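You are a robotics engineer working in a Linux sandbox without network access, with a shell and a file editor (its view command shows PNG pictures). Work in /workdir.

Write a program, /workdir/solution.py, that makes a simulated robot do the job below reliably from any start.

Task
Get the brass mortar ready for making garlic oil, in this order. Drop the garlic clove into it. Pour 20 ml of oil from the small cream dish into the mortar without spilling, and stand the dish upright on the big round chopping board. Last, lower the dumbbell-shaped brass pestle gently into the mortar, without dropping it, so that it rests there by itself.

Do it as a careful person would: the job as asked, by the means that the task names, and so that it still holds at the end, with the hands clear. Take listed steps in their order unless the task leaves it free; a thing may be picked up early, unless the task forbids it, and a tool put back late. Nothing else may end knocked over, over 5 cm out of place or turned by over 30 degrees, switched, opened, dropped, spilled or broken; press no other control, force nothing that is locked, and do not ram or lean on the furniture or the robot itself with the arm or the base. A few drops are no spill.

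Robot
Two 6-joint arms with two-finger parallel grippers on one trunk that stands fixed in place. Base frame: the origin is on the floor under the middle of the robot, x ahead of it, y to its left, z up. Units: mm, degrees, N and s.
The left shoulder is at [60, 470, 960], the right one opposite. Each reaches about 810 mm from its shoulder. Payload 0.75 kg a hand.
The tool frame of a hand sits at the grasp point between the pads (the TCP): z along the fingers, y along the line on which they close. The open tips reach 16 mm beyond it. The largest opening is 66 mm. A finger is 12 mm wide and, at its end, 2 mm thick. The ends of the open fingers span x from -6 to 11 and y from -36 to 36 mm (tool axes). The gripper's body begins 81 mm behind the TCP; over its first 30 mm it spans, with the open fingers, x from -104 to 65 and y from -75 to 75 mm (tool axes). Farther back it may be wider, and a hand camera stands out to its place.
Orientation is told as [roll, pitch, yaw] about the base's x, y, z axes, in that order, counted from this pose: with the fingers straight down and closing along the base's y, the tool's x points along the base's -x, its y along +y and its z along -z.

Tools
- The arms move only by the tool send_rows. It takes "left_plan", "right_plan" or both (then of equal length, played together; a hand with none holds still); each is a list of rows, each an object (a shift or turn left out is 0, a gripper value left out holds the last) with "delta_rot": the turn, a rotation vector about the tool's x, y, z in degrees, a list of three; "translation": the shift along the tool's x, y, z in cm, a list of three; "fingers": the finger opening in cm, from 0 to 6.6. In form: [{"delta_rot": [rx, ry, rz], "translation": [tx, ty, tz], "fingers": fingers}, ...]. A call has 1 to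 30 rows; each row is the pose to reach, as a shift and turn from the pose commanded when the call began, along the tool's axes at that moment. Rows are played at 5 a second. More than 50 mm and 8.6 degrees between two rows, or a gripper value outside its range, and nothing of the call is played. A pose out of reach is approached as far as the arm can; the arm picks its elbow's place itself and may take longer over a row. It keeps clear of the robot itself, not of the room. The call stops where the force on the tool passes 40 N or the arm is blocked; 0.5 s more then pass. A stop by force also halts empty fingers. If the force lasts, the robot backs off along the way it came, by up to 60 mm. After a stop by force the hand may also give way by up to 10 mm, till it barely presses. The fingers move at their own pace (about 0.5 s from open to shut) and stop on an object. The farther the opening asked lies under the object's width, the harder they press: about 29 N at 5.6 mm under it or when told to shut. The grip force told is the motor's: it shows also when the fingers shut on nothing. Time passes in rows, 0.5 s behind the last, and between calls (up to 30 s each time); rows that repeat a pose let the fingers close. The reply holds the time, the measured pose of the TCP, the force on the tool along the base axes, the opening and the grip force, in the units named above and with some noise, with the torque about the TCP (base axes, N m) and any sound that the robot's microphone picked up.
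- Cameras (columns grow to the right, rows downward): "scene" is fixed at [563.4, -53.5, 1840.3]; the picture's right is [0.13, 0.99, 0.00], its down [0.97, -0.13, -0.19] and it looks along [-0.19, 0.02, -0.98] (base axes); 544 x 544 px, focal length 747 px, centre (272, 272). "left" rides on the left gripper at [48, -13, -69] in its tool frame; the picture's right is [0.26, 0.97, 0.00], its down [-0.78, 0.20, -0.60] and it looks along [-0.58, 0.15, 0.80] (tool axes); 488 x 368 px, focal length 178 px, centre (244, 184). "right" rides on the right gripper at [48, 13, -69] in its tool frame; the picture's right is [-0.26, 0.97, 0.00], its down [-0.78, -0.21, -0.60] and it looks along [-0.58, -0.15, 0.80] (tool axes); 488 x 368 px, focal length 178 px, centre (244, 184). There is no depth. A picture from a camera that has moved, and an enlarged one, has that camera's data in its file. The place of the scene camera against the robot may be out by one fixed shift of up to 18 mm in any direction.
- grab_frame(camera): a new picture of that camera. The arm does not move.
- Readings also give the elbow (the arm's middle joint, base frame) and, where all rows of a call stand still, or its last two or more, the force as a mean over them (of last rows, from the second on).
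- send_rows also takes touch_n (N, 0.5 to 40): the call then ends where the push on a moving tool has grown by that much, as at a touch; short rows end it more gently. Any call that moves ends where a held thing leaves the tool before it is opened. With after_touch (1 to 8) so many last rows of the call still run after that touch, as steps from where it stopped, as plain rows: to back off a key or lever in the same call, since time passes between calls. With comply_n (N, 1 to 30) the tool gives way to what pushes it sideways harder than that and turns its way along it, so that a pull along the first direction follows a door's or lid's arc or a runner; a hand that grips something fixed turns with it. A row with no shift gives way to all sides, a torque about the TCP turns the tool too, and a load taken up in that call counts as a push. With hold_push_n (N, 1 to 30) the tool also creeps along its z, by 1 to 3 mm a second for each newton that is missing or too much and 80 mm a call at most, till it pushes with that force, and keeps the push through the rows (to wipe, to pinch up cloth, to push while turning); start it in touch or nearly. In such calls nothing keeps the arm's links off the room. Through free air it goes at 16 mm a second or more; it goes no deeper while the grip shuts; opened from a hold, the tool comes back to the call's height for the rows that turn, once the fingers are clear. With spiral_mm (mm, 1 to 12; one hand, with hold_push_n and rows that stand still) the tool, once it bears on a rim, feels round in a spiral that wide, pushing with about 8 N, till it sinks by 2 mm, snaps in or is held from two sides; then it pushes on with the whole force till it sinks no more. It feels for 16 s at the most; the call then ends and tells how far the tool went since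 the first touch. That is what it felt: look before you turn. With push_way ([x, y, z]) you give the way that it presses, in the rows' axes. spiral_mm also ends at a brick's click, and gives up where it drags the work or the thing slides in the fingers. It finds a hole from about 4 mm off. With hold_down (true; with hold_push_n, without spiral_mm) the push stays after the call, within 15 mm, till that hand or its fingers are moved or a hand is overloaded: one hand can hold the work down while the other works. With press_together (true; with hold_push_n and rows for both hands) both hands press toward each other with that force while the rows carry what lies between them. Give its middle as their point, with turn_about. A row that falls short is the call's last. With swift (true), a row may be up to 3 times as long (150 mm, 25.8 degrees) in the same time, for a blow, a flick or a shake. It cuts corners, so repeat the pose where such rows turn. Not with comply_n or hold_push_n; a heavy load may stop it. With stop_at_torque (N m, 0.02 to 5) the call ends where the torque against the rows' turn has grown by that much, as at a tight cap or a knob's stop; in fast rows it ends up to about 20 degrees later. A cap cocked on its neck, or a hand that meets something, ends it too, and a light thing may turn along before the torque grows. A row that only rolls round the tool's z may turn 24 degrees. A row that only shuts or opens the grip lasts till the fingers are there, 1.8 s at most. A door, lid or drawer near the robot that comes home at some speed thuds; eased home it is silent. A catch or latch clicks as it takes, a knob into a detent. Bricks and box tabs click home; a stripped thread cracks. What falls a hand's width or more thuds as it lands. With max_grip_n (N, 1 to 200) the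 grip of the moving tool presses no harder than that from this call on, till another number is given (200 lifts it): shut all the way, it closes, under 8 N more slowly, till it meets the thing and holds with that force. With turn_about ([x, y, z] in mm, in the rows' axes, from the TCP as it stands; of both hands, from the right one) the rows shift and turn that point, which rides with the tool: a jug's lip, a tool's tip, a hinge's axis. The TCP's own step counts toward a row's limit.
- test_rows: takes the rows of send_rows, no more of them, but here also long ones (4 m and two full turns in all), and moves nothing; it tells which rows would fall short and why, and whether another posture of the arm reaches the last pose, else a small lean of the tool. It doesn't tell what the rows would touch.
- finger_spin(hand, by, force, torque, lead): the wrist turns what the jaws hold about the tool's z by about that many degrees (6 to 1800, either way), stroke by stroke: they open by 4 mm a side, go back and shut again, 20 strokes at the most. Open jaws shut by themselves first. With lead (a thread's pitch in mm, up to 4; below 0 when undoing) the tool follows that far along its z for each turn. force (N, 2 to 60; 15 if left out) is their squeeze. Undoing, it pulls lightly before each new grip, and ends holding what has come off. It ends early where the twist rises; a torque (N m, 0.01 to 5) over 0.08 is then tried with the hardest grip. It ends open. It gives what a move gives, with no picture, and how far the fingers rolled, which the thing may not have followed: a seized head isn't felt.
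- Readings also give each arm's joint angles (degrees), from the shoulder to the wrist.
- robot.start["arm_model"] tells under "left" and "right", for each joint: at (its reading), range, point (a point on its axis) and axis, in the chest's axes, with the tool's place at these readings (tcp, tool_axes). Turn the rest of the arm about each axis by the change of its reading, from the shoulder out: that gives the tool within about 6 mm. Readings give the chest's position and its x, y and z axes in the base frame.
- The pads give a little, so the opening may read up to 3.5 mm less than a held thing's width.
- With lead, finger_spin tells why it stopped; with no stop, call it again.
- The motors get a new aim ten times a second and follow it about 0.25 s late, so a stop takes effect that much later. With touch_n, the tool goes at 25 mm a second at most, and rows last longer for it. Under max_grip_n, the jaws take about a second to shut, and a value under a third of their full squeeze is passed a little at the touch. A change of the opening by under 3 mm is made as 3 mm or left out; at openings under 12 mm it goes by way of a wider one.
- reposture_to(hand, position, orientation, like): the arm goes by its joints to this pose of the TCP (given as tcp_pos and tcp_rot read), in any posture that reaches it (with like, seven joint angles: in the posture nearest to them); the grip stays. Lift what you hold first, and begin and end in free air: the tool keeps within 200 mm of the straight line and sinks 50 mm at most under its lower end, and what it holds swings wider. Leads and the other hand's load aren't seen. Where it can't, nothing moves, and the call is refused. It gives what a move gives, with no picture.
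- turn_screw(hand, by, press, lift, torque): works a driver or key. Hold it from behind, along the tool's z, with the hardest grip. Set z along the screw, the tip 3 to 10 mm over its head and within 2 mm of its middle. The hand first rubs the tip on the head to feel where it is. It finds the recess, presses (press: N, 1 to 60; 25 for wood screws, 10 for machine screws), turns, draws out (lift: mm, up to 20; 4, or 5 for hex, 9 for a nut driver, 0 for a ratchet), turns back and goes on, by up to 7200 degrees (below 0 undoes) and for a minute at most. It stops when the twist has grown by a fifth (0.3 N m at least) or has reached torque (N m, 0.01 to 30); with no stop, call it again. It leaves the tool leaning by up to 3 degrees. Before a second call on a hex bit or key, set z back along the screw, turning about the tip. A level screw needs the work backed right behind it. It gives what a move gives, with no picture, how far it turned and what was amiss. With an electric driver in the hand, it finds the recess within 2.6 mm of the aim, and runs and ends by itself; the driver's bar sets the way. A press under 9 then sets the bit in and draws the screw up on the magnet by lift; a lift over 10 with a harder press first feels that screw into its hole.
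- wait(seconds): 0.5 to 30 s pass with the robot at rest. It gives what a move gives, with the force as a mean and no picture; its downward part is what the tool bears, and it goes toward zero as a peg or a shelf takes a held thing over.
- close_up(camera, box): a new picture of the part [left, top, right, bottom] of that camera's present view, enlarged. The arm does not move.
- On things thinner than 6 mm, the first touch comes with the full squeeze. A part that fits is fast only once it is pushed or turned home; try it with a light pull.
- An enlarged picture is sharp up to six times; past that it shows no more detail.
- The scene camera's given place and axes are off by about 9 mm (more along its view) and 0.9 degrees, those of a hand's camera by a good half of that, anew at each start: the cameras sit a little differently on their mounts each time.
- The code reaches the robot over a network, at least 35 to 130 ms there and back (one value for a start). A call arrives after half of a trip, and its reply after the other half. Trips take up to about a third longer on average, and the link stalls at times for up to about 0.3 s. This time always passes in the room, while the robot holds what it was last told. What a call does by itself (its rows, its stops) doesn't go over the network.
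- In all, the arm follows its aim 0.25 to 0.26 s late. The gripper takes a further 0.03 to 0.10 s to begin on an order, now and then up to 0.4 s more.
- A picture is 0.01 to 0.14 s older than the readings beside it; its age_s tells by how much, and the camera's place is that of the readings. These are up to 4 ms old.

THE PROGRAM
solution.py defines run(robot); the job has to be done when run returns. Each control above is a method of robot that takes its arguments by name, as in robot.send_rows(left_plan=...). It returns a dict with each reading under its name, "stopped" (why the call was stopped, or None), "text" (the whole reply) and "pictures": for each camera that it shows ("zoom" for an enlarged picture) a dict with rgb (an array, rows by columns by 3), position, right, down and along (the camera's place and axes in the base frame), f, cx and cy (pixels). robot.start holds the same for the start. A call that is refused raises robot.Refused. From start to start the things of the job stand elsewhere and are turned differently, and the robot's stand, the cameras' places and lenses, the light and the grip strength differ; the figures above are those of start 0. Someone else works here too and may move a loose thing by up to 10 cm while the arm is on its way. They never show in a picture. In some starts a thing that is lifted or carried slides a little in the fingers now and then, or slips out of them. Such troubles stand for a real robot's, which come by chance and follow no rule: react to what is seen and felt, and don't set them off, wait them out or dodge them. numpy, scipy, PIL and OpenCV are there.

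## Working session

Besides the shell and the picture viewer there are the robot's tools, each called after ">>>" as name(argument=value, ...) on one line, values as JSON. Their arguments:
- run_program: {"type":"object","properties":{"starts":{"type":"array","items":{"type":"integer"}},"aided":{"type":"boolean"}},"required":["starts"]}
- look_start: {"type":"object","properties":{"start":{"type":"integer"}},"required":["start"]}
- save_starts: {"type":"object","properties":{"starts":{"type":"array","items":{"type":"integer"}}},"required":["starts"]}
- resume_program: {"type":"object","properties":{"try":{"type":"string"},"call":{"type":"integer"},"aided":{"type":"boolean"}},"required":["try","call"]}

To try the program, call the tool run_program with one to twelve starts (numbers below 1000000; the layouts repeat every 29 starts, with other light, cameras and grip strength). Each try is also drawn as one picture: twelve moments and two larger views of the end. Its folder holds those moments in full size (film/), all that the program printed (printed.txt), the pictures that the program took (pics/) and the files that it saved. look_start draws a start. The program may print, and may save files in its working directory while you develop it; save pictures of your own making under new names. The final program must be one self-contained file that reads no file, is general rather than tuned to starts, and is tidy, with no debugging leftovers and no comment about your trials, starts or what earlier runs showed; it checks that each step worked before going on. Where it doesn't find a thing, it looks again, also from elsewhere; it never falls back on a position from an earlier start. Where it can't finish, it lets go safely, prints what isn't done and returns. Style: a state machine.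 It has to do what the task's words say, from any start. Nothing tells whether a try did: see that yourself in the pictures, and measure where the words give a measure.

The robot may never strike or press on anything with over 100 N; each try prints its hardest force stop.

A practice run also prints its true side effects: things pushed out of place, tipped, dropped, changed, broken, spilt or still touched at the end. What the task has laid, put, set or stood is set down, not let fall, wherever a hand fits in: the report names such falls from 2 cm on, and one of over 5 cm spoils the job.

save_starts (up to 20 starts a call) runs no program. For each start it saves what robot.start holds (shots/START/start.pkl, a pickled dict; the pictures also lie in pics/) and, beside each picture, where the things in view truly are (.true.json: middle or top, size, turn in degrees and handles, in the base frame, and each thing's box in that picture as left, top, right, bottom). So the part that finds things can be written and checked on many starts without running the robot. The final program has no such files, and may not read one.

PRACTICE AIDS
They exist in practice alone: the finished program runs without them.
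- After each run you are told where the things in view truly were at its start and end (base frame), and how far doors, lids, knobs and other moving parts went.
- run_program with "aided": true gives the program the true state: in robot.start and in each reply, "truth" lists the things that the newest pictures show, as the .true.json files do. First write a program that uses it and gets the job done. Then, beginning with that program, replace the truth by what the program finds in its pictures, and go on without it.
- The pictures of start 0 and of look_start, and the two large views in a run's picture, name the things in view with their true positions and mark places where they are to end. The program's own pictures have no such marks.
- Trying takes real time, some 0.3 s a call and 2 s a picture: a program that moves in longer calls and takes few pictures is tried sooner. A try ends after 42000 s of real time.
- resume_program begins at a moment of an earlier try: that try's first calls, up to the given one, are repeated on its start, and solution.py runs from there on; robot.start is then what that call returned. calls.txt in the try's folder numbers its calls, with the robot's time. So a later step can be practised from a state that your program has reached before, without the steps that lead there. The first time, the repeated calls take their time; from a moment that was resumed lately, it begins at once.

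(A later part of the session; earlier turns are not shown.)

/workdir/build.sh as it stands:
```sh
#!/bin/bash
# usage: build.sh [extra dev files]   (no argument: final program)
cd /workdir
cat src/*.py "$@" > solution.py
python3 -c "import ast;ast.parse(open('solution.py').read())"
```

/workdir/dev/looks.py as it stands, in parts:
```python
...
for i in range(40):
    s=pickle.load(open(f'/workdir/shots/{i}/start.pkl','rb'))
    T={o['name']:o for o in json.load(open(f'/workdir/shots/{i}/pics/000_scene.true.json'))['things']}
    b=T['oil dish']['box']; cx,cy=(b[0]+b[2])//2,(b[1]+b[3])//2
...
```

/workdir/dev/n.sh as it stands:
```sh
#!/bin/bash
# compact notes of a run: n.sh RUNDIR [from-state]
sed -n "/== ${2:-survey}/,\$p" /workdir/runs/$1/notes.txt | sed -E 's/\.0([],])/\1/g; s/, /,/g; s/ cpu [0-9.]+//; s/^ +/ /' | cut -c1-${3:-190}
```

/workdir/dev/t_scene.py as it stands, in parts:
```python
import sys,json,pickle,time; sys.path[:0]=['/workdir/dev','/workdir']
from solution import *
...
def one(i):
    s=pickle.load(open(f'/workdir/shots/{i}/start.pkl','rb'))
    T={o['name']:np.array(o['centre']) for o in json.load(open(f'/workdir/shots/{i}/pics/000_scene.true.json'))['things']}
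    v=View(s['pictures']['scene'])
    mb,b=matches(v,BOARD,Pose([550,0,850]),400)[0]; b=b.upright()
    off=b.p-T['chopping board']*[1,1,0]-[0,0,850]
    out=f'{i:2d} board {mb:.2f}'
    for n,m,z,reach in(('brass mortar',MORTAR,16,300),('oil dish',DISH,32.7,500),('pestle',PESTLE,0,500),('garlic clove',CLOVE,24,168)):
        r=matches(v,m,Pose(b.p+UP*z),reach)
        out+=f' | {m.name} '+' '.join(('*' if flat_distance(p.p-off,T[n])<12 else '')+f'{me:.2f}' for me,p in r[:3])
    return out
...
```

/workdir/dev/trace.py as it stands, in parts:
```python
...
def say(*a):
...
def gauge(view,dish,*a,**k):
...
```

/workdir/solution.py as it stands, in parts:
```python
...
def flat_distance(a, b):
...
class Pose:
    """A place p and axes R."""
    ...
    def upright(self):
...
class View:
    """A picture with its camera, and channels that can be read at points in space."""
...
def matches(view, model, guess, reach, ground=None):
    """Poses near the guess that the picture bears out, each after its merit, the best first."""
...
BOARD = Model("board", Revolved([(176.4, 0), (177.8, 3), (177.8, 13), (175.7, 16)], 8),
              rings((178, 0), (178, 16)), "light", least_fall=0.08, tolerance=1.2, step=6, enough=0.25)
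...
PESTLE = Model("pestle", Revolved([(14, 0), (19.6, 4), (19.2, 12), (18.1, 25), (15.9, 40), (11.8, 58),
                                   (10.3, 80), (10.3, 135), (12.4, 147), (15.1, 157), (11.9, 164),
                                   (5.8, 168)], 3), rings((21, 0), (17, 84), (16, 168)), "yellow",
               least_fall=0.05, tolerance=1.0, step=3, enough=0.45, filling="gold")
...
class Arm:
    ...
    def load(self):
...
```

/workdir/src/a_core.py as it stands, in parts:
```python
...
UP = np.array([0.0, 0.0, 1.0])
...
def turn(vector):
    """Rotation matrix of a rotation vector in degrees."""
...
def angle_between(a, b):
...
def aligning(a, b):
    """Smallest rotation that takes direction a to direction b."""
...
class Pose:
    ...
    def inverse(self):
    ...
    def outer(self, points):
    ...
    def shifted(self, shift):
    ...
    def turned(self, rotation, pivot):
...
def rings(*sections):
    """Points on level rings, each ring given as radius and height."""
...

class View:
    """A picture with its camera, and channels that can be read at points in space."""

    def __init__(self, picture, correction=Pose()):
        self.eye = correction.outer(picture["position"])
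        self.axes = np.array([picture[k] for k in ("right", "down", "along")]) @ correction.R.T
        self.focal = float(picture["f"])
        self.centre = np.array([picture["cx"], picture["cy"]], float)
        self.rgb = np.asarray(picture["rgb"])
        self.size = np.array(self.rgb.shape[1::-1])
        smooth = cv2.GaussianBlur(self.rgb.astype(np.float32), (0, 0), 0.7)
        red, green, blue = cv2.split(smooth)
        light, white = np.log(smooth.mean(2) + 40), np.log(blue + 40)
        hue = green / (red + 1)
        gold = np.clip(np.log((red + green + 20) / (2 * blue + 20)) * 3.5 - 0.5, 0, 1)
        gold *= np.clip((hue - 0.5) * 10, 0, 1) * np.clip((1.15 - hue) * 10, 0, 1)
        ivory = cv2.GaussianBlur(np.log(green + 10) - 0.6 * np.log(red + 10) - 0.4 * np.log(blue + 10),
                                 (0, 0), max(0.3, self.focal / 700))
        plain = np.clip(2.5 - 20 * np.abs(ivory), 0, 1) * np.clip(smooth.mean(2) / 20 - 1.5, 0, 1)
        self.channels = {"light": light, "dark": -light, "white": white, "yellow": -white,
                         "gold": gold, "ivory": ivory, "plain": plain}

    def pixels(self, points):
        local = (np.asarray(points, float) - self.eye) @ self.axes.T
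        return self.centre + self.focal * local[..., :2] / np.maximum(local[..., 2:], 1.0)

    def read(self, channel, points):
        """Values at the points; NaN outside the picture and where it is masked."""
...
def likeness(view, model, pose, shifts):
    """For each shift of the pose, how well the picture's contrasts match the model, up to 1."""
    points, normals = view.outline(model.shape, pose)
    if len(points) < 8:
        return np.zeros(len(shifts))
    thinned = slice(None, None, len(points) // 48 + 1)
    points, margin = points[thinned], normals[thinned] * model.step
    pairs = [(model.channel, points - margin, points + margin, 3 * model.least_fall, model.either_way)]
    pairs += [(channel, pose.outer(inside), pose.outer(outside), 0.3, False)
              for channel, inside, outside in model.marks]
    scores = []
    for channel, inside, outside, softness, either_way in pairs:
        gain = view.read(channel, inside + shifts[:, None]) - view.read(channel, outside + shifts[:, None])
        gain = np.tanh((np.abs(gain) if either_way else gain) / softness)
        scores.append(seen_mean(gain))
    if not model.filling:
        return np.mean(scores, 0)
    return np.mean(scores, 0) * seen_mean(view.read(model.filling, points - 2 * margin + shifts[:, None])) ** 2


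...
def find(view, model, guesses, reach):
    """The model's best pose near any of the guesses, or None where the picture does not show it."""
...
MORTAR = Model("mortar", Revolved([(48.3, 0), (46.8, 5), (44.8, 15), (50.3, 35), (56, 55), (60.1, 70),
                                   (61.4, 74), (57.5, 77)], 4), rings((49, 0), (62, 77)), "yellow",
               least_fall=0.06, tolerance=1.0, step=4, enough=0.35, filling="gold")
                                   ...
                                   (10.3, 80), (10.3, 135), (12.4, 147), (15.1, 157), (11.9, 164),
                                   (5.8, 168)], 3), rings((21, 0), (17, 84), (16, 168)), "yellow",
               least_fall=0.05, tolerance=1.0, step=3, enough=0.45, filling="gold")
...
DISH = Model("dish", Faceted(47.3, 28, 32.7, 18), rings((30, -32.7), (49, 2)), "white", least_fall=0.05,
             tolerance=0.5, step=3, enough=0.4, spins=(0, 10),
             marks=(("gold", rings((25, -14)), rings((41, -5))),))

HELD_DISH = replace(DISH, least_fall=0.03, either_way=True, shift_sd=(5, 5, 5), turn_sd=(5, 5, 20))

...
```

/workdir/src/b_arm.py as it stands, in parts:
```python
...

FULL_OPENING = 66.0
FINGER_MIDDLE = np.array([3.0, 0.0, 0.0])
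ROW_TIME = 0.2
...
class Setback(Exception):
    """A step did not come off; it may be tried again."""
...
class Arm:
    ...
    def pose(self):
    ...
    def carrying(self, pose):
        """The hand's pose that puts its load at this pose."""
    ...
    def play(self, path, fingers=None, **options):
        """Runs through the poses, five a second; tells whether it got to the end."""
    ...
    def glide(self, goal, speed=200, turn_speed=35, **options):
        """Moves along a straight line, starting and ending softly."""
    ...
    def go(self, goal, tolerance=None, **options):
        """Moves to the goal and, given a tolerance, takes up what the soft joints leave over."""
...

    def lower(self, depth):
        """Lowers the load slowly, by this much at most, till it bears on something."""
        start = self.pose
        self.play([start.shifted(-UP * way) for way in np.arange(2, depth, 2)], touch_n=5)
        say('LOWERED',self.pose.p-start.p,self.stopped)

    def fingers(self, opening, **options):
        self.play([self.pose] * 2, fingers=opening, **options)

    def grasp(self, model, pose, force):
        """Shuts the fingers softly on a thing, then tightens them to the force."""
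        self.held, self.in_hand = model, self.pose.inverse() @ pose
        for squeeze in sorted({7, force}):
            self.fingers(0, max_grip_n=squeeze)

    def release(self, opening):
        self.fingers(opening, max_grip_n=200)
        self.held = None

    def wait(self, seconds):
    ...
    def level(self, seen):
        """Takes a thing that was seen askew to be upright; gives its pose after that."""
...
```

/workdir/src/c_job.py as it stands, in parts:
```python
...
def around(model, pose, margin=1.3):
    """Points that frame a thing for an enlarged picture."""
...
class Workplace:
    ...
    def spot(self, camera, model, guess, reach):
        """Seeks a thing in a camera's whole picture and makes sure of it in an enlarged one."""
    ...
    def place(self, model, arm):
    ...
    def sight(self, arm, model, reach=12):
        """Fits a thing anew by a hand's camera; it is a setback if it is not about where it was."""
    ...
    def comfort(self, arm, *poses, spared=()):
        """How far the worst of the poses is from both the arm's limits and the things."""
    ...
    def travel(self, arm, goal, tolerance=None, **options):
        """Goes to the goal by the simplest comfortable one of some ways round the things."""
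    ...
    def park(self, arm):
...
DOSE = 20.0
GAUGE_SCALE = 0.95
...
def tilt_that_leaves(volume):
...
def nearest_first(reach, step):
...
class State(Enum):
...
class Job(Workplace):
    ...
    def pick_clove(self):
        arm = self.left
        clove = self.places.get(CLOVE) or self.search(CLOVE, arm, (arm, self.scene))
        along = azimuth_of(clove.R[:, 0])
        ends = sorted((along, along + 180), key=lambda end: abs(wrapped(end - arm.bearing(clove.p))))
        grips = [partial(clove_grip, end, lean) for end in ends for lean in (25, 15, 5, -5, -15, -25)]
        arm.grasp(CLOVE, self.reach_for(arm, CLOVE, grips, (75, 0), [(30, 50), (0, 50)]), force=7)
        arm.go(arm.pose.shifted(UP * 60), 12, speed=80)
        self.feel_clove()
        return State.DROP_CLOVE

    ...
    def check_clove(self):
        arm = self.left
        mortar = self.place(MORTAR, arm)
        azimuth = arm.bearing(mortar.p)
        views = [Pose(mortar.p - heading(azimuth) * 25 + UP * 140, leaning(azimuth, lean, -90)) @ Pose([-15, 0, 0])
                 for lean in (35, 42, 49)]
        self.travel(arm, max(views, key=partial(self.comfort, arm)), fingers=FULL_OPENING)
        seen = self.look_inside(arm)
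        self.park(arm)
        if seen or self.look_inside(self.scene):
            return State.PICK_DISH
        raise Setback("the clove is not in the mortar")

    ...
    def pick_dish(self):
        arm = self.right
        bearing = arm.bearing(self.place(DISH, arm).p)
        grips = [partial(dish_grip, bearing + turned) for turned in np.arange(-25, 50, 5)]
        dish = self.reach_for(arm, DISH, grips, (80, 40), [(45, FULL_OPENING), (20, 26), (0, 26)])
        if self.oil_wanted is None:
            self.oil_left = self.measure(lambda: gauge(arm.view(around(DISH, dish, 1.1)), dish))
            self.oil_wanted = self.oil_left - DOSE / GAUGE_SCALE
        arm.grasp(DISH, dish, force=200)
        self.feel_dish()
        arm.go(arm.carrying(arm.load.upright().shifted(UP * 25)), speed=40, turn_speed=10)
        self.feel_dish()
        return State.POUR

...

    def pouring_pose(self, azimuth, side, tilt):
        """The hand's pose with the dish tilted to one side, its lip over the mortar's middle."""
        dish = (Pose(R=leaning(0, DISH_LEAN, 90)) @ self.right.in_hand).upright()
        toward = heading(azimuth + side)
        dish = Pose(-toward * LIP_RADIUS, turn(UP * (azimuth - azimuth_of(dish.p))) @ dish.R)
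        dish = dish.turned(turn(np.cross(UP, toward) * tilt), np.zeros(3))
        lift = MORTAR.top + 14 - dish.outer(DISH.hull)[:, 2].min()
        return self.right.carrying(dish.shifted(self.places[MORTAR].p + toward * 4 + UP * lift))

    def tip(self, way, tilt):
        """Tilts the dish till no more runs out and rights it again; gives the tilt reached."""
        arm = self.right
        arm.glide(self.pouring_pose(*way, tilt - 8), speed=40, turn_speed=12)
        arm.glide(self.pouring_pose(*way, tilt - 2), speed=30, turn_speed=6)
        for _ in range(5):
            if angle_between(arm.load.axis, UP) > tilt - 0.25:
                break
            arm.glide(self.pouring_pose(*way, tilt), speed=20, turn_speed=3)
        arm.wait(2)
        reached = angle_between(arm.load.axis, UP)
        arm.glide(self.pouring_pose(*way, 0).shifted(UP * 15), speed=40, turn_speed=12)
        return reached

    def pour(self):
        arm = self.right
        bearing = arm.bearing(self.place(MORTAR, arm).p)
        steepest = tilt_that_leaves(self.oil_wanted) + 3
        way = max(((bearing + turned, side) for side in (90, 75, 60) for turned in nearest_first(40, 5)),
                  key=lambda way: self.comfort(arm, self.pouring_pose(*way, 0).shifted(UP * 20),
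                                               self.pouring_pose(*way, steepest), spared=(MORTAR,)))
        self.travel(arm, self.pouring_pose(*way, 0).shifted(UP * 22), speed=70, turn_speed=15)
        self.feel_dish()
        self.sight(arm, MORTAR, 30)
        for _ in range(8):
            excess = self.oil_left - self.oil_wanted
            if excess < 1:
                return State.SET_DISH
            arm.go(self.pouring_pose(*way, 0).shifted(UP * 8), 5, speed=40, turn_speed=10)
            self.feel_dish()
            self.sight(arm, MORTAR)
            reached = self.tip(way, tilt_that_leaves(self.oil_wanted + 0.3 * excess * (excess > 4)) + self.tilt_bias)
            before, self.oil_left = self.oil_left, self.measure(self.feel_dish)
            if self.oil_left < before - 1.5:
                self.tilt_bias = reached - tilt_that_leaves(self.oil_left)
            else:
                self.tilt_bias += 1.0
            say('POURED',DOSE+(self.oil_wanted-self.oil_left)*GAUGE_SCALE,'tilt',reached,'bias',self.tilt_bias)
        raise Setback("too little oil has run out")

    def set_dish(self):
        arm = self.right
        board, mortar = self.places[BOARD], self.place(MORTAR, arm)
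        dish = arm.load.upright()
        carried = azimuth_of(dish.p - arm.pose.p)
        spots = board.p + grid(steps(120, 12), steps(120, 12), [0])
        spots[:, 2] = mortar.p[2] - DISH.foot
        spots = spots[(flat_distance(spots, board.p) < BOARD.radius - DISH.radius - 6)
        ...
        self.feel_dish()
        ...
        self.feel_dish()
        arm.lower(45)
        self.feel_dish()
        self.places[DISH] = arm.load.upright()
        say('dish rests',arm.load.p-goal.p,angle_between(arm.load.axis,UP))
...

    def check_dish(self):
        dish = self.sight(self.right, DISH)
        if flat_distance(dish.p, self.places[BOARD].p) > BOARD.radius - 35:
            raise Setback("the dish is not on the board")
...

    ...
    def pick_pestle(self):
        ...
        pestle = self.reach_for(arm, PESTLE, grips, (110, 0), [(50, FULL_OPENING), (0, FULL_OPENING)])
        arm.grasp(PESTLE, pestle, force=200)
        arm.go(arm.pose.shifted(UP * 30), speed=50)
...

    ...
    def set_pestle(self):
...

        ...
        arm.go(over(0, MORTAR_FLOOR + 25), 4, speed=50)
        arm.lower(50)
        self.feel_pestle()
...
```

```bash
cd /workdir && python3 - <<'E'
s=open('src/a_core.py').read()
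a=s.index('        smooth = cv2.GaussianBlur(self.rgb'); b=s.index('    def pixels(self')
s=s[:a]+'''        smooth = cv2.GaussianBlur(self.rgb.astype(np.float32), (0, 0), 0.7)
        red, green, blue = cv2.split(np.log(smooth + 10))
        light, white = np.log(smooth.mean(2) + 40), np.log(smooth[..., 2] + 40)
        ivory = green - 0.6 * red - 0.4 * blue
        lit = np.clip(smooth.mean(2) / 20 - 1.5, 0, 1)
        self.channels = {
            "light": light, "dark": -light, "white": white, "yellow": -white,
            "ivory": cv2.GaussianBlur(ivory, (0, 0), max(0.3, self.focal / 700)),
            "brass": np.tanh((ivory - 0.02) * 8) / 2,
            "gold": np.clip(ivory * 14 - 0.4, 0, 1) * np.clip(2 + 10 * (red - green), 0, 1),
            "plain": np.clip(2.5 - 20 * np.abs(ivory), 0, 1) * lit}

'''+s[b:]
s=s.replace('rings((49, 0), (62, 77)), "yellow"','rings((49, 0), (62, 77)), "brass"').replace('(16, 168)), "yellow"','(16, 168)), "brass"')
s=s.replace('marks=(("gold", rings((25, -14)), rings((41, -5))),))','marks=(("gold", rings((22, -17)), rings((42, -3))),))')
open('src/a_core.py','w').write(s)
E
./build.sh; cd dev; sed -i 's/Pose(b.p+UP\*z),reach)/Pose(b.p+UP*z),reach)/' t_scene.py; python3 t_scene.py | sed 's/| clove.*//'
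```

```text
 0 board 0.51 | mortar *0.92 0.09 0.06 | dish *0.98 0.06 0.04 | pestle 0.16 0.13 0.13 
 1 board 0.70 | mortar *0.95 0.00 0.00 | dish *0.98 0.12 0.03 | pestle *0.43 0.05 0.04 
 2 board 0.86 | mortar *0.88 0.00 0.00 | dish *0.99 0.13 0.07 | pestle *0.38 0.15 0.08 
 3 board 0.75 | mortar *0.99 0.00 0.00 | dish *0.98 0.15 | pestle 0.14 *0.12 0.12 
 4 board 0.78 | mortar *0.98 0.00 0.00 | dish *0.99 0.15 0.05 | pestle *0.39 0.12 0.11 
 5 board 0.79 | mortar *0.93 0.00 0.00 | dish *0.93 0.20 0.15 | pestle 0.18 0.14 0.13 
 6 board 0.77 | mortar *0.93 0.00 0.00 | dish *0.96 0.03 0.03 | pestle *0.34 0.10 0.09 
 7 board 0.83 | mortar *0.86 0.00 0.00 | dish *0.98 0.15 0.04 | pestle *0.11 0.07 0.04 
 8 board 0.68 | mortar *0.96 0.00 0.00 | dish *0.91 0.31 | pestle *0.19 0.08 0.08 
 9 board 0.74 | mortar *0.90 0.01 0.00 | dish *1.00 0.11 0.10 | pestle *0.26 0.10 0.10 
10 board 0.77 | mortar *0.99 0.01 0.00 | dish *0.98 0.09 0.01 | pestle *0.39 0.06 0.04 
11 board 0.69 | mortar *0.90 0.00 0.00 | dish *0.98 0.14 0.03 | pestle *0.24 0.07 0.03 
12 board 0.75 | mortar *0.95 0.00 0.00 | dish *0.97 0.10 0.10 | pestle *0.18 0.09 0.06 
13 board 0.61 | mortar *0.56 0.00 0.00 | dish *0.99 0.14 0.14 | pestle *0.15 0.09 0.09 
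14 board 0.75 | mortar *0.95 0.00 0.00 | dish *0.93 0.23 0.11 | pestle *0.22 0.13 0.09 
15 board 0.81 | mortar *0.97 0.00 0.00 | dish *0.94 0.12 0.07 | pestle *0.30 0.12 0.06 
16 board 0.78 | mortar *0.98 0.00 0.00 | dish *0.92 0.14 0.07 | pestle *0.17 0.13 0.08 
17 board 0.72 | mortar *0.80 0.00 0.00 | dish *0.91 0.14 0.12 | pestle 0.64 0.08 0.04 
18 board 0.77 | mortar *0.97 0.00 0.00 | dish *0.97 0.15 0.07 | pestle *0.15 0.13 0.11 
19 board 0.89 | mortar *0.96 0.00 0.00 | dish *0.96 0.11 0.04 | pestle *0.47 0.09 0.05 
20 board 0.68 | mortar *0.70 0.00 0.00 | dish *0.95 0.04 | pestle *0.34 0.06 0.06 
21 board 0.89 | mortar *0.99 0.01 0.00 | dish *0.95 0.16 0.00 | pestle 0.15 *0.12 0.11 
22 board 0.36 | mortar *0.97 0.01 0.01 | dish *0.94 0.07 0.07 | pestle *0.15 0.13 0.11 
23 board 0.76 | mortar *0.98 0.00 0.00 | dish *0.99 0.23 | pestle *0.33 0.13 0.12 
24 board 0.75 | mortar *0.91 0.00 0.00 | dish *0.94 0.07 | pestle *0.18 0.08 0.08 
25 board 0.72 | mortar *0.90 0.00 0.00 | dish *0.96 0.07 0.00 | pestle *0.38 0.10 0.05 
26 board 0.70 | mortar *0.69 0.00 0.00 | dish *0.98 0.16 0.05 | pestle *0.16 0.10 0.07 
27 board 0.96 | mortar *0.87 0.01 0.00 | dish *0.90 0.12 0.06 | pestle 0.19 0.14 0.04 
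28 board 0.88 | mortar *0.98 0.00 0.00 | dish *0.97 0.11 0.08 | pestle *0.24 0.07 0.06 
29 board 0.68 | mortar *0.97 0.00 0.00 | dish *0.96 0.14 0.12 | pestle *0.22 0.14 0.12 
30 board 0.33 | mortar *0.98 0.00 0.00 | dish *0.94 0.10 0.05 | pestle *0.30 0.09 0.09 
31 board 0.81 | mortar *0.94 0.00 0.00 | dish *1.00 0.11 0.01 | pestle *0.32 0.17 0.11 
32 board 0.79 | mortar *0.96 0.00 0.00 | dish *0.98 0.08 0.05 | pestle *0.33 0.12 0.09 
33 board 0.40 | mortar *0.97 0.00 0.00 | dish *0.92 0.16 0.15 | pestle *0.24 0.14 0.09 
34 board 0.72 | mortar *0.91 0.01 0.00 | dish *0.98 0.13 | pestle 0.16 0.13 *0.11 
35 board 0.77 | mortar *0.78 0.18 0.01 | dish *0.95 0.07 0.07 | pestle 0.20 0.16 0.15 
36 board 0.77 | mortar *0.95 0.00 0.00 | dish *0.93 0.09 0.07 | pestle *0.32 0.07 0.05 
37 board 0.45 | mortar *0.64 0.00 0.00 | dish *0.73 0.11 0.05 | pestle *0.21 0.05 0.04 
38 board 0.34 | mortar *0.89 0.00 0.00 | dish *0.75 0.12 0.10 | pestle *0.37 0.09 0.06 
39 board 0.76 | mortar *0.95 0.00 0.00 | dish *0.98 0.06 0.04 | pestle *0.31 0.09 0.09 
```

```bash
cd /workdir/dev && cat > t_pestle.py <<'E'
import sys,json,pickle,time; sys.path[:0]=['/workdir/dev','/workdir']
from solution import *
from multiprocessing import Pool
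def extra(v):
    s=cv2.GaussianBlur(v.rgb.astype(np.float32),(0,0),0.7); R,G,B=cv2.split(s)
    iv=np.log(G+10)-0.6*np.log(R+10)-0.4*np.log(B+10); ti=np.log((R+G+20)/(2*B+20)); hue=G/(R+1)
    v.channels['ti']=np.minimum(ti,0.8); v.channels['mix']=np.tanh((iv-0.02)*6)*0.3+np.minimum(ti,0.8)*0.6
    v.channels['og']=np.clip(ti*3.5-0.5,0,1)*np.clip((hue-0.5)*10,0,1)*np.clip((1.15-hue)*10,0,1)
V=[('yellow','og'),('brass','og'),('ti','og'),('mix','og')]
def one(i):
    s=pickle.load(open(f'/workdir/shots/{i}/start.pkl','rb'))
    T={o['name']:np.array(o['centre']) for o in json.load(open(f'/workdir/shots/{i}/pics/000_scene.true.json'))['things']}
    v=View(s['pictures']['scene']); extra(v)
    mb,b=matches(v,BOARD,Pose([550,0,850]),400)[0]; b=b.upright()
    off=b.p-T['chopping board']*[1,1,0]-[0,0,850]; out=[]
    for ch,f in V:
        r=matches(v,replace(PESTLE,channel=ch,filling=f),Pose(b.p),500,lambda P:np.where(flat_distance(P-off,T['brass mortar'])>62,b.p[2],np.nan))
        out.append((max([0]+[me for me,p in r if flat_distance(p.p-off,T['pestle'])<15]),max([0]+[me for me,p in r if flat_distance(p.p-off,T['pestle'])>=15])))
    return out
A=np.array(Pool(2).map(one,range(40)))
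np.set_printoptions(linewidth=250,precision=2)
for k,v in enumerate(V): print(v,'true',(np.sort(A[:,k,0])*100).round().astype(int),'\n   false',(np.sort(A[:,k,1])[-8:]*100).round().astype(int), np.argsort(A[:,k,0])[:6])
E
python3 t_pestle.py
```

```text
('yellow', 'og') true [13 21 22 32 60 68 69 70 75 77 80 81 81 81 82 83 86 86 87 87 87 87 87 88 88 88 89 89 90 90 91 91 92 92 92 93 93 94 94 97] 
   false [28 28 28 28 29 30 31 32] [35  0 27  5 28 21]
('brass', 'og') true [ 0  9 11 12 24 30 33 37 37 37 38 38 38 38 39 39 40 42 42 44 45 46 46 47 47 47 49 50 50 50 51 51 53 55 57 59 60 63 64 88] 
   false [11 12 13 14 16 19 21 27] [33 35  5 27  0  3]
('ti', 'og') true [ 0 20 27 34 39 42 51 55 62 68 68 68 73 73 74 74 77 78 79 79 81 81 82 83 84 85 85 85 86 86 86 86 86 87 88 89 91 93 93 94] 
   false [18 19 23 30 31 32 43 89] [37 35 27  5 33  0]
('mix', 'og') true [ 0 15 24 25 34 35 45 48 54 55 55 55 56 57 59 60 60 61 61 62 63 63 63 64 65 66 66 70 70 71 72 73 74 74 75 79 83 86 89 92] 
   false [17 21 21 22 24 26 42 73] [37 35 27  5 33  0]
```

```bash
cd /workdir && python3 - <<'E'
s=open('src/a_core.py').read()
a=s.index('        smooth = cv2.GaussianBlur(self.rgb'); b=s.index('    def pixels(self')
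s=s[:a]+'''        self.channels = colour_channels(self.rgb, grain=max(0.3, self.focal / 700))

'''+s[b:]
s=s.replace('''class View:
''','''def colour_channels(rgb, grain):
    """Measures of brightness and colour; gold and plain are shares from 0 to 1."""
    smooth = cv2.GaussianBlur(rgb.astype(np.float32), (0, 0), 0.7)
    red, green, blue = cv2.split(smooth)
    light, white = np.log(smooth.mean(2) + 40), np.log(blue + 40)
    ivory = np.log(green + 10) - 0.6 * np.log(red + 10) - 0.4 * np.log(blue + 10)
    hue = green / (red + 1)
    gold = np.clip(np.log((red + green + 20) / (2 * blue + 20)) * 3.5 - 0.5, 0, 1)
    return {"light": light, "dark": -light, "white": white, "yellow": -white,
            "ivory": cv2.GaussianBlur(ivory, (0, 0), grain), "amber": np.tanh((ivory - 0.02) * 8) / 2,
            "gold": gold * np.clip((hue - 0.5) * 10, 0, 1) * np.clip((1.15 - hue) * 10, 0, 1),
            "plain": np.clip(2.5 - 20 * np.abs(ivory), 0, 1) * np.clip(smooth.mean(2) / 20 - 1.5, 0, 1)}


class View:
''')
s=s.replace('rings((49, 0), (62, 77)), "brass"','rings((49, 0), (62, 77)), "amber"').replace('(16, 168)), "brass"','(16, 168)), "yellow"')
s=s.replace('marks=(("gold", rings','marks=(("amber", rings').replace('pose.outer(outside), 0.3, False)','pose.outer(outside), 0.15, False)')
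s=s.replace('HELD_DISH = replace(DISH, least_fall=0.03, either_way=True, shift_sd=(5, 5, 5), turn_sd=(5, 5, 20))',
 'DISH_ON_PALE = replace(DISH, least_fall=0.03, either_way=True)\n\nHELD_DISH = replace(DISH_ON_PALE, enough=0.55, shift_sd=(5, 5, 5), turn_sd=(5, 5, 20))')
open('src/a_core.py','w').write(s)

s=open('src/b_arm.py').read()
a=s.index('    def lower(self'); b=s.index('    def fingers(self')
s=s[:a]+'''    def touch_down(self):
        """Lets the load sink slowly till it bears on something and sinks no more."""
        for rows in (18, 9, 9, 9, 9):
            height = self.pose.p[2]
            self.play([self.pose] * rows, hold_push_n=1.5, push_way=(-self.pose.R[2]).tolist())
            if rows < 18 and height - self.pose.p[2] < 1.5:
                return
        raise Setback(f"the {self.held.name} has not come to rest on anything")

'''+s[b:]
a=s.index('    def grasp(self'); b=s.index('    def release(self')
s=s[:a]+'''    def grasp(self, model, pose, *forces):
        """Shuts the fingers on a thing with one force after another."""
        self.held, self.in_hand = model, self.pose.inverse() @ pose
        for force in forces:
            self.fingers(0, max_grip_n=force)

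'''+s[b:]
s=s.replace('self.fingers(opening, max_grip_n=200)','self.fingers(opening, max_grip_n=FULL_GRIP)').replace('FULL_OPENING = 66.0\n','FULL_OPENING, FULL_GRIP = 66.0, 200\n')
open('src/b_arm.py','w').write(s)

s=open('src/c_job.py').read()
s=s.replace('[(30, 50), (0, 50)]), force=7)','[(30, 50), (0, 50)]), 7)').replace('arm.grasp(PESTLE, pestle, force=200)','arm.grasp(PESTLE, pestle, 7, FULL_GRIP)')
a=s.index('        if self.oil_wanted is None:'); b=s.index('    def pouring_pose(')
s=s[:a]+'''        arm.grasp(DISH, dish, FULL_GRIP)
        self.feel_dish()
        arm.go(arm.carrying(arm.load.upright().shifted(UP * 35)), speed=40, turn_speed=10)
        self.feel_dish()
        return State.POUR

    def feel_dish(self):
        """Looks how the dish lies in the fingers; gives the picture if it shows that clearly."""
        arm = self.right
        if arm.opening < 0.8:
            arm.held = None
            raise Setback("the dish is not in the fingers")
        view = arm.view(around(DISH, arm.load, 1.15), with_load=True)
        dish = find(view, HELD_DISH, [arm.load.turned(turn(arm.pose.axis * twist), arm.pose.p)
                                      for twist in (0, -11, 11)], 6)
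        if dish:
            arm.in_hand = arm.pose.inverse() @ dish
        return dish and view

    def measure_oil(self):
        """The volume in the held dish once two looks agree on it; sets the hand level by it too."""
        arm, volumes = self.right, []
        for _ in range(7):
            arm.wait(1.2)
            view = self.feel_dish()
            oil = view and gauge(view, arm.load)
            if oil:
                arm.level(Pose(R=aligning(UP, arm.load.R @ oil.up)))
                volumes.append(oil.volume)
                if len(volumes) > 1 and abs(volumes[-1] - volumes[-2]) < 0.7:
                    return np.mean(volumes[-2:])
        raise Setback("the level of the oil is not clear")

'''+s[b:]
a=s.index('    def tip(self'); b=s.index('    def set_dish(')
s=s[:a]+'''    def tip(self, way, tilt):
        """Tilts the dish till no more runs out and rights it again; gives the tilt reached."""
        arm = self.right
        arm.glide(self.pouring_pose(*way, tilt - 12).shifted(UP * 10), speed=40, turn_speed=12)
        self.feel_dish()
        arm.glide(self.pouring_pose(*way, tilt - 2), speed=30, turn_speed=6)
        for _ in range(5):
            if angle_between(arm.load.axis, UP) > tilt - 0.25:
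                break
            arm.glide(self.pouring_pose(*way, tilt), speed=20, turn_speed=3)
        arm.wait(2)
        reached = angle_between(arm.load.axis, UP)
        arm.glide(self.pouring_pose(*way, 0).shifted(UP * 40), speed=40, turn_speed=12)
        return reached

    def pour(self):
        arm = self.right
        bearing = arm.bearing(self.place(MORTAR, arm).p)
        way = max(((bearing + turned, side) for side in (90, 75, 60) for turned in nearest_first(40, 5)),
                  key=lambda way: self.comfort(arm, self.pouring_pose(*way, 0).shifted(UP * 30),
                                               self.pouring_pose(*way, 33), spared=(MORTAR,)))
        self.travel(arm, self.pouring_pose(*way, 0).shifted(UP * 40), speed=70, turn_speed=15)
        self.feel_dish()
        self.sight(arm, MORTAR, 30)
        reached = None
        for _ in range(9):
            arm.go(self.pouring_pose(*way, 0).shifted(UP * 40), 12, speed=40, turn_speed=10)
            self.sight(arm, MORTAR)
            before, self.oil_left = self.oil_left, self.measure_oil()
            if before is None:
                self.oil_wanted = self.oil_left - DOSE / GAUGE_SCALE
            elif reached and self.oil_left < before - 1.5:
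                self.tilt_bias = reached - tilt_that_leaves(self.oil_left)
            elif reached:
                self.tilt_bias += 1.0
            excess = self.oil_left - self.oil_wanted
            say('POURED',DOSE-excess*GAUGE_SCALE,'tilt',reached,'bias',self.tilt_bias)
            if excess < 1:
                return State.SET_DISH
            reached = self.tip(way, tilt_that_leaves(self.oil_wanted + 0.3 * excess * (excess > 4)) + self.tilt_bias)
        raise Setback("too little oil has run out")

'''+s[b:]
s=s.replace('''        arm.lower(45)
        self.feel_dish()
''','''        arm.touch_down()
        self.feel_dish()
''').replace('arm.lower(50)','arm.touch_down()')
s=s.replace('''        dish = self.sight(self.right, DISH)
        if flat''','''        dish = self.spot(self.right, DISH_ON_PALE, self.places[DISH], 12) or self.places[DISH]
        self.spot(self.right, DISH, self.places[DISH], 12)
        if flat''')
s=s.replace('''        self.park(arm)
        self.scene.view(''','''        self.park(arm)
        self.spot(self.scene, DISH, self.places[DISH], 12); self.spot(self.scene, DISH_ON_PALE, self.places[DISH], 12); self.spot(self.scene, PESTLE, self.places[PESTLE], 12)
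        self.scene.view(''')
open('src/c_job.py','w').write(s)
E
./build.sh; cd dev; python3 t_scene.py | awk '{print $3, $6, $7, "|", $11,$12}' | paste - - - - ; cd ..; ./build.sh dev/trace.py
```

```text
0.51 *0.92 0.09 | *0.98 0.05	0.70 *0.94 0.00 | *0.97 0.12	0.86 *0.89 0.00 | *0.99 0.17	0.75 *1.00 0.00 | *0.98 0.04
0.78 *0.98 0.00 | *0.99 0.14	0.79 *0.93 0.00 | *0.93 0.03	0.77 *0.93 0.00 | *0.95 0.09	0.83 *0.87 0.00 | *0.97 0.17
0.68 *0.96 0.00 | *0.91 0.27	0.74 *0.91 0.00 | *0.99 0.18	0.77 *0.99 0.00 | *0.98 0.13	0.69 *0.90 0.00 | *0.98 0.22
0.75 *0.95 0.01 | *0.97 0.08	0.61 *0.94 0.01 | *0.99 0.17	0.75 *0.95 0.00 | *0.92 0.23	0.81 *0.97 0.00 | *0.93 0.14
0.78 *0.99 0.00 | *0.92 0.10	0.72 *0.88 0.01 | *0.91 0.15	0.77 *0.96 0.00 | *0.97 0.07	0.89 *0.96 0.00 | *0.95 0.08
0.68 *0.95 0.00 | *0.94 0.06	0.89 *0.99 0.00 | *0.95 0.09	0.36 *0.97 0.01 | *0.94 0.07	0.76 *0.98 0.00 | *0.99 0.18
0.75 *0.93 0.00 | *0.94 0.06	0.72 *0.93 0.00 | *0.96 0.09	0.70 *0.91 0.01 | *0.97 0.09	0.96 *0.87 0.01 | *0.89 0.20
0.88 *0.98 0.00 | *0.97 0.10	0.68 *0.97 0.00 | *0.96 0.12	0.33 *0.98 0.00 | *0.94 0.16	0.81 *0.95 0.00 | *1.00 0.16
0.79 *0.96 0.00 | *0.98 0.11	0.40 *0.97 0.00 | *0.91 0.15	0.72 *0.91 0.01 | *0.97 0.19	0.77 *0.78 0.20 | *0.95 0.12
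0.77 *0.95 0.00 | *0.93 0.08	0.45 *0.86 0.01 | *0.72 0.06	0.34 *0.89 0.01 | *0.74 0.11	0.76 *0.95 0.00 | *0.98 0.05
```

>>> run_program(starts=[0,1], aided=true)

```text
start 0: the program ran to its end; ended at 147 s after 115 calls; force stops 0; side effects: none; picture: runs/013_start0/film.png
truly, at the start (base frame, mm): garlic clove middle [433.0, 65.0, 874.0], turned -88.0 degrees; brass mortar middle [495.0, -55.0, 905.0], turned -90.0 degrees; oil dish middle [423.0, -219.0, 867.0], turned -95.0 degrees; chopping board middle [535.0, 35.0, 858.0], turned -90.0 degrees; pestle middle [605.0, -200.0, 934.0], turned -90.0 degrees; dish rag middle [429.0, -396.0, 868.0], its own corners [[469.0, -329.0, 854.0], [434.0, -416.0, 853.0], [364.0, -448.0, 826.0], [360.0, -304.0, 844.0]], 32% lying open; chilli squeeze bottle middle [455.0, -498.0, 955.0], turned -90.0 degrees; bag clip middle [611.0, -200.0, 1473.0], turned -90.0 degrees
truly, at the end (base frame, mm): garlic clove middle [499.0, -74.0, 890.0], turned -48.0 degrees; brass mortar middle [495.0, -55.0, 905.0], turned -90.0 degrees; oil dish middle [418.0, 70.0, 883.0], turned -104.0 degrees; chopping board middle [535.0, 35.0, 858.0], turned -90.0 degrees; pestle middle [605.0, -200.0, 934.0], turned -90.0 degrees; dish rag middle [429.0, -396.0, 868.0], its own corners [[469.0, -329.0, 854.0], [434.0, -416.0, 853.0], [364.0, -448.0, 826.0], [360.0, -304.0, 844.0]], 32% lying open; chilli squeeze bottle middle [455.0, -498.0, 955.0], turned -90.0 degrees; water jug middle [645.0, -472.0, 1015.0], turned -90.0 degrees; sink scraper middle [578.0, 346.0, 859.0], turned -88.0 degrees
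truly, parts that move: cabinet drawer slides from 0 (shut) to 260 (open) mm: 0 at the start, 0 to 0 on the way, 0 at the end; tall cabinet door turns from 0 (shut) to 88 (open) degrees: 0 at the start, 0 to 0 on the way, 0 at the end
Traceback (most recent call last):
  File "solution.py", line 1244, in run
    try: _run(r)
         ~~~~^^^
  File "solution.py", line 1203, in run
    state = getattr(job, state.name.lower())()
  File "solution.py", line 1145, in pick_pestle
    pestle = self.reach_for(arm, PESTLE, grips, (110, 0), [(50, FULL_OPENING), (0, FULL_OPENING)])
  File "solution.py", line 868, in reach_for
    self.sight(arm, model, 30)
    ~~~~~~~~~~^^^^^^^^^^^^^^^^
  File "solution.py", line 817, in sight
    raise Setback(f"the {model.name} has been moved")
<run_path>.Setback: the pestle has been moved

start 1: the program ran to its end; ended at 192 s after 132 calls; force stops 1, the hardest at 40 N; side effects: pestle is still touched; picture: runs/013_start1/film.png
truly, at the start (base frame, mm): garlic clove middle [483.0, 115.0, 874.0], turned -88.0 degrees; brass mortar middle [545.0, -5.0, 905.0], turned -90.0 degrees; oil dish middle [606.0, -257.0, 867.0], turned 73.0 degrees; chopping board middle [585.0, 85.0, 858.0], turned -90.0 degrees; pestle middle [655.0, -150.0, 934.0], turned -90.0 degrees; dish rag middle [479.0, -346.0, 868.0], its own corners [[519.0, -279.0, 854.0], [484.0, -366.0, 853.0], [414.0, -398.0, 826.0], [410.0, -254.0, 844.0]], 32% lying open
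truly, at the end (base frame, mm): garlic clove middle [548.0, -31.0, 890.0], turned 23.0 degrees; brass mortar middle [545.0, -5.0, 905.0], turned -90.0 degrees; oil dish middle [468.0, 97.0, 883.0], turned 126.0 degrees; chopping board middle [585.0, 85.0, 858.0], turned -90.0 degrees; pestle middle [635.0, -144.0, 935.0], turned -87.0 degrees; dish rag middle [479.0, -346.0, 868.0], its own corners [[519.0, -279.0, 854.0], [484.0, -366.0, 853.0], [414.0, -398.0, 826.0], [410.0, -254.0, 844.0]], 32% lying open; water jug middle [695.0, -422.0, 1015.0], turned -90.0 degrees; chilli squeeze bottle middle [505.0, -448.0, 955.0], turned -90.0 degrees; carrier bag middle [846.0, 30.0, 1236.0], turned -90.0 degrees; carrier bag middle [856.0, 103.0, 1229.0], turned -77.0 degrees; cabinet drawer middle [549.0, 133.0, 688.0], slid to 0.0 (shut 0.0, open 260.0)
truly, parts that move: cabinet drawer slides from 0 (shut) to 260 (open) mm: 0 at the start, 0 to 0 on the way, 0 at the end; tall cabinet door turns from 0 (shut) to 88 (open) degrees: 0 at the start, 0 to 0 on the way, 0 at the end
Traceback (most recent call last):
  File "solution.py", line 1244, in run
    try: _run(r)
         ~~~~^^^
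  File "solution.py", line 1203, in run
    state = getattr(job, state.name.lower())()
  File "solution.py", line 1176, in set_pestle
    self.travel(arm, over(110, MORTAR.top + 25), speed=90, turn_speed=20)
    ~~~~~~~~~~~^^^^^^^^^^^^^^^^^^^^^^^^^^^^^^^^^^^^^^^^^^^^^^^^^^^^^^^^^^
  File "solution.py", line 852, in travel
    arm.go(pose, **options)
    ~~~~~~^^^^^^^^^^^^^^^^^
  File "solution.py", line 683, in go
    self.glide(goal, **options)
    ~~~~~~~~~~^^^^^^^^^^^^^^^^^
  File "solution.py", line 677, in glide
    raise Setback(f"the {self.side} arm was stopped: {self.stopped}")
<run_path>.Setback: the right arm was stopped: stopped in row 6 (right hand): the force on the tool passed its limit at 40 N (the readings are from after the stop); the commanded pose is now the measured one
```

```bash
cd /workdir; dev/n.sh 013_start1 set_dish 175 | grep -v "^ File\|^ *~~\|^Trace"| head -52; echo; dev/n.sh 013_start0 survey 150 | grep -E "pestle|POUR|rests" | head -20
```

```text
== set_dish
set [-75.92,106.51,32.7] 6.63
 #102 r n12 d [66.2,-78.7,-36.9] -> [428.1,-83.4,1035.4] [31.6,7.4,-44.4] F [17.2,14.8,3.2] op 2.4 22.7 q [44,14,82,9,52,86]  t 147.0
 #103 r n12 d [104.1,4.4,24.3] -> [360.7,-0.8,1046.6] [32.8,6.9,-47.2] F [-9.6,-17.4,-7.7] op 2.4 22.9 q [58,18,75,-3,54,109]  t 150.1
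 #104 r n16 d [-2.1,34,139.4] -> [429.3,79.7,949.4] [31.1,7.2,-47.6] F [-18.9,-26.5,-4.7] op 2.4 23.1 q [56,46,45,-1,57,106]  t 153.9
 ? #105 dish reach 6 merit [0.75] [467.1,104,946.1] moved [-1.8,5.4,1.9] tilt 1.51
 #106 r n10 d [-19.3,-15.3,22.1] -> [441,68.8,923.9] [31.8,5.8,-29] F [-5,-4.5,1.7] op 2.4 22.9 q [52,47,49,12,54,78]  t 156.8
 ? #107 dish reach 6 merit [0.78] [469,103.8,922.3] moved [-0.3,-0.1,0.5] tilt 0.5
 #108 r n18 d [0,0,0] -> [441.9,68.5,905.8] [31.7,5.8,-28.9] F [0.8,2,5.6] op 2.4 23.0 q [52,48,51,13,52,77]  t 161.3
 #109 r n9 d [0,0,0] -> [442.8,69.5,901.5] [32.4,6,-29] F [7.2,10.9,9.5] op 2.4 23.2 q [52,48,52,13,50,76]  t 163.8
 #110 r n9 d [0,0,0] -> [442.9,69.7,901.4] [32.5,6,-28.9] F [-1.2,-0.4,5.4] op 2.4 23.1 q [52,48,52,13,50,76]  t 166.3
 ? #111 dish reach 6 merit [0.67] [471,105.2,900.4] moved [6.1,-3.6,-1.4] tilt 2.15
dish rests [4.23,3,0.28] 2.15
 #112 r n2 d [0,0,0] -> [442.9,69.6,901.5] [32.5,6.1,-29] F [-7.7,-9.5,-2.1] op 32.4 0.1 q [52,48,52,13,50,76]  t 168.6
 #113 r n8 d [-1.7,0.4,-50] -> [435,42.9,912.5] [29.8,6.4,-28.9] F [17.7,23,-2.2] op 32.4 0.1 q [50,42,59,14,51,75]  t 170.9
== check_dish
 ? #114 dish reach 12 merit [0.56] [466.3,99.2,900.5] moved [-4.7,-5.9,0.1] tilt 2.15
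 ? #115 dish reach 12 merit [0.31] [465,99.7,900.5] moved [-6,-5.5,0.1] tilt 1.12
 ~ #116 oil 37.17 dish tilt 2.15 oil tilt 1.96 off 3.23
== pick_pestle
 #117 r n8 d [-82.5,-26.7,-170.6] -> [467.1,-100.6,1041.7] [23.8,-26.4,-12.6] F [15.7,16.5,4.4] op 65.9 0.1 q [45,16,80,-9,51,55]  t 174.0
 #118 r n9 d [-106,-66,33.8] -> [572,-174.5,1053.9] [-0.9,-56.2,19.2] F [-0.7,1.4,3.7] op 65.9 0.0 q [34,16,88,-33,26,39]  t 176.5
 cal right [-3.77,-0.86,7.72] 0.67
 ? #120 pestle reach 30 merit [0.99] [653.2,-148.1,848.4] moved [-5.1,-3.8,-6.4] tilt 0.94
 ? #121 pestle reach 12 merit [0.97] [651.5,-148.6,851.2] moved [-1.7,-0.5,2.8] tilt 0.97
 #122 r n8 d [24.6,2.7,66] -> [608.9,-161.1,997.9] [-4.7,-55.7,22.3] F [-14.9,-9.6,0.8] op 65.9 0.0 q [34,26,82,-40,22,45]  t 179.5
 ? #123 pestle reach 12 merit [0.97] [647.5,-147.7,850.3] moved [-1.2,-1.1,-0.1] tilt 1.67
 #124 r n6 d [-0.2,1.9,53.8] -> [652.3,-144.4,968] [-3.1,-54,21.5] F [-20.5,-11.9,-1.3] op 65.9 0.1 q [32,37,68,-29,25,33]  t 181.6
 #125 r n1 d [1.3,-1.6,-1.4] -> [653.1,-145.9,968.4] [-3.7,-54,21.7] F [-2.1,-1.7,2.2] op 65.9 0.0 q [32,37,68,-30,25,34]  t 182.5
 ? #126 pestle reach 12 merit [0.91] [648.1,-148.5,854] moved [-3.5,-2.1,2.4] tilt 1.91
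 #127 r n2 d [0,0,0] -> [653.2,-147.8,967.1] [-3.9,-53.7,21.2] F [-3.9,-3.3,1.9] op 21.9 6.6 q [32,37,68,-31,26,35]  t 186.9
 #128 r n2 d [0,0,0] -> [653.3,-147.8,967.1] [-3.9,-53.7,21.2] F [-4.5,-2.5,2.8] op 21.3 22.3 q [32,37,68,-31,26,35]  t 188.0
 #129 r n5 d [-24.2,-1.2,-17.7] -> [651.1,-149.3,971.5] [-4.3,-51.3,21.2] F [-9.6,-7.6,-8.8] op 21.3 22.0 q [32,37,66,-27,30,31]  t 189.6
 ? #130 pestle reach 9 merit [0.85] [646,-151.2,858.2] moved [1,2.8,1] tilt 2.73
== set_pestle
 ? #131 mortar reach 15 merit [0.96] [547.5,-0.4,873.2] moved [4.8,3.9,5.8] tilt 0.65
 ? #131 clove reach 33 merit [0.89] [548.7,-26.6,897.5] moved [1.5,-26,-0.2] tilt 0.48
 #132 r n13 d [-40.7,62.6,-132.2] -> [633.6,-140.9,968.2] [-5,-49.3,24.5] F [-9.2,-5.7,-1.4] op 21.6 22.7 q [33,35,68,-24,30,27] stopped in row 6 (right hand): the force on th
 try: _run(r)
 state = getattr(job,state.name.lower())()
 self.travel(arm,over(110,MORTAR.top + 25),speed=90,turn_speed=20)
 arm.go(pose,**options)
 self.glide(goal,**options)
 raise Setback(f"the {self.side} arm was stopped: {self.stopped}")
<run_path>.Setback: the right arm was stopped: stopped in row 6 (right hand): the force on the tool passed its limit at 40 N (the readings are from after the stop); the comman


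 ? #7 pestle reach 500 merit [0.36,0.24,0.22,0.06,0.03] [541.8,5,873.9] moved [24.3,-47.3,15.3] tilt 2.3
 ? #8 pestle reach 12 merit [0.12] [542.6,3.4,874.5] moved [0.8,-1.6,0.6] tilt 1.43
 ? #9 pestle reach 12 merit [0.47] [418.5,-201.2,860] moved [1.3,-1.7,1.6] tilt 3.49
POURED 0.0 tilt None bias 0.0
POURED 16.69 tilt 26.55 bias -1.09
POURED 19.6 tilt 28.11 bias -0.99
dish rests [1.37,4.46,-6.06] 0.99
== pick_pestle
 ? #113 pestle reach 30 merit [0.04] [478.7,-233,856] moved [46.4,-8.7,1.1] tilt 2.17
 ? #114 pestle reach 140.0 merit [0.93,0.4,0.09,0.06,0.05] [602,-225.5,827.9] moved [169.7,-1.2,-26.9] tilt 2.78
 ? #115 pestle reach 12 merit [0.99] [595.6,-226.1,830] moved [-6.4,-0.6,2.1] tilt 4.79
 File "solution.py",line 1145,in pick_pestle
 pestle = self.reach_for(arm,PESTLE,grips,(110,0),[(50,FULL_OPENING),(0,FULL_OPENING)])
<run_path>.Setback: the pestle has been moved
```

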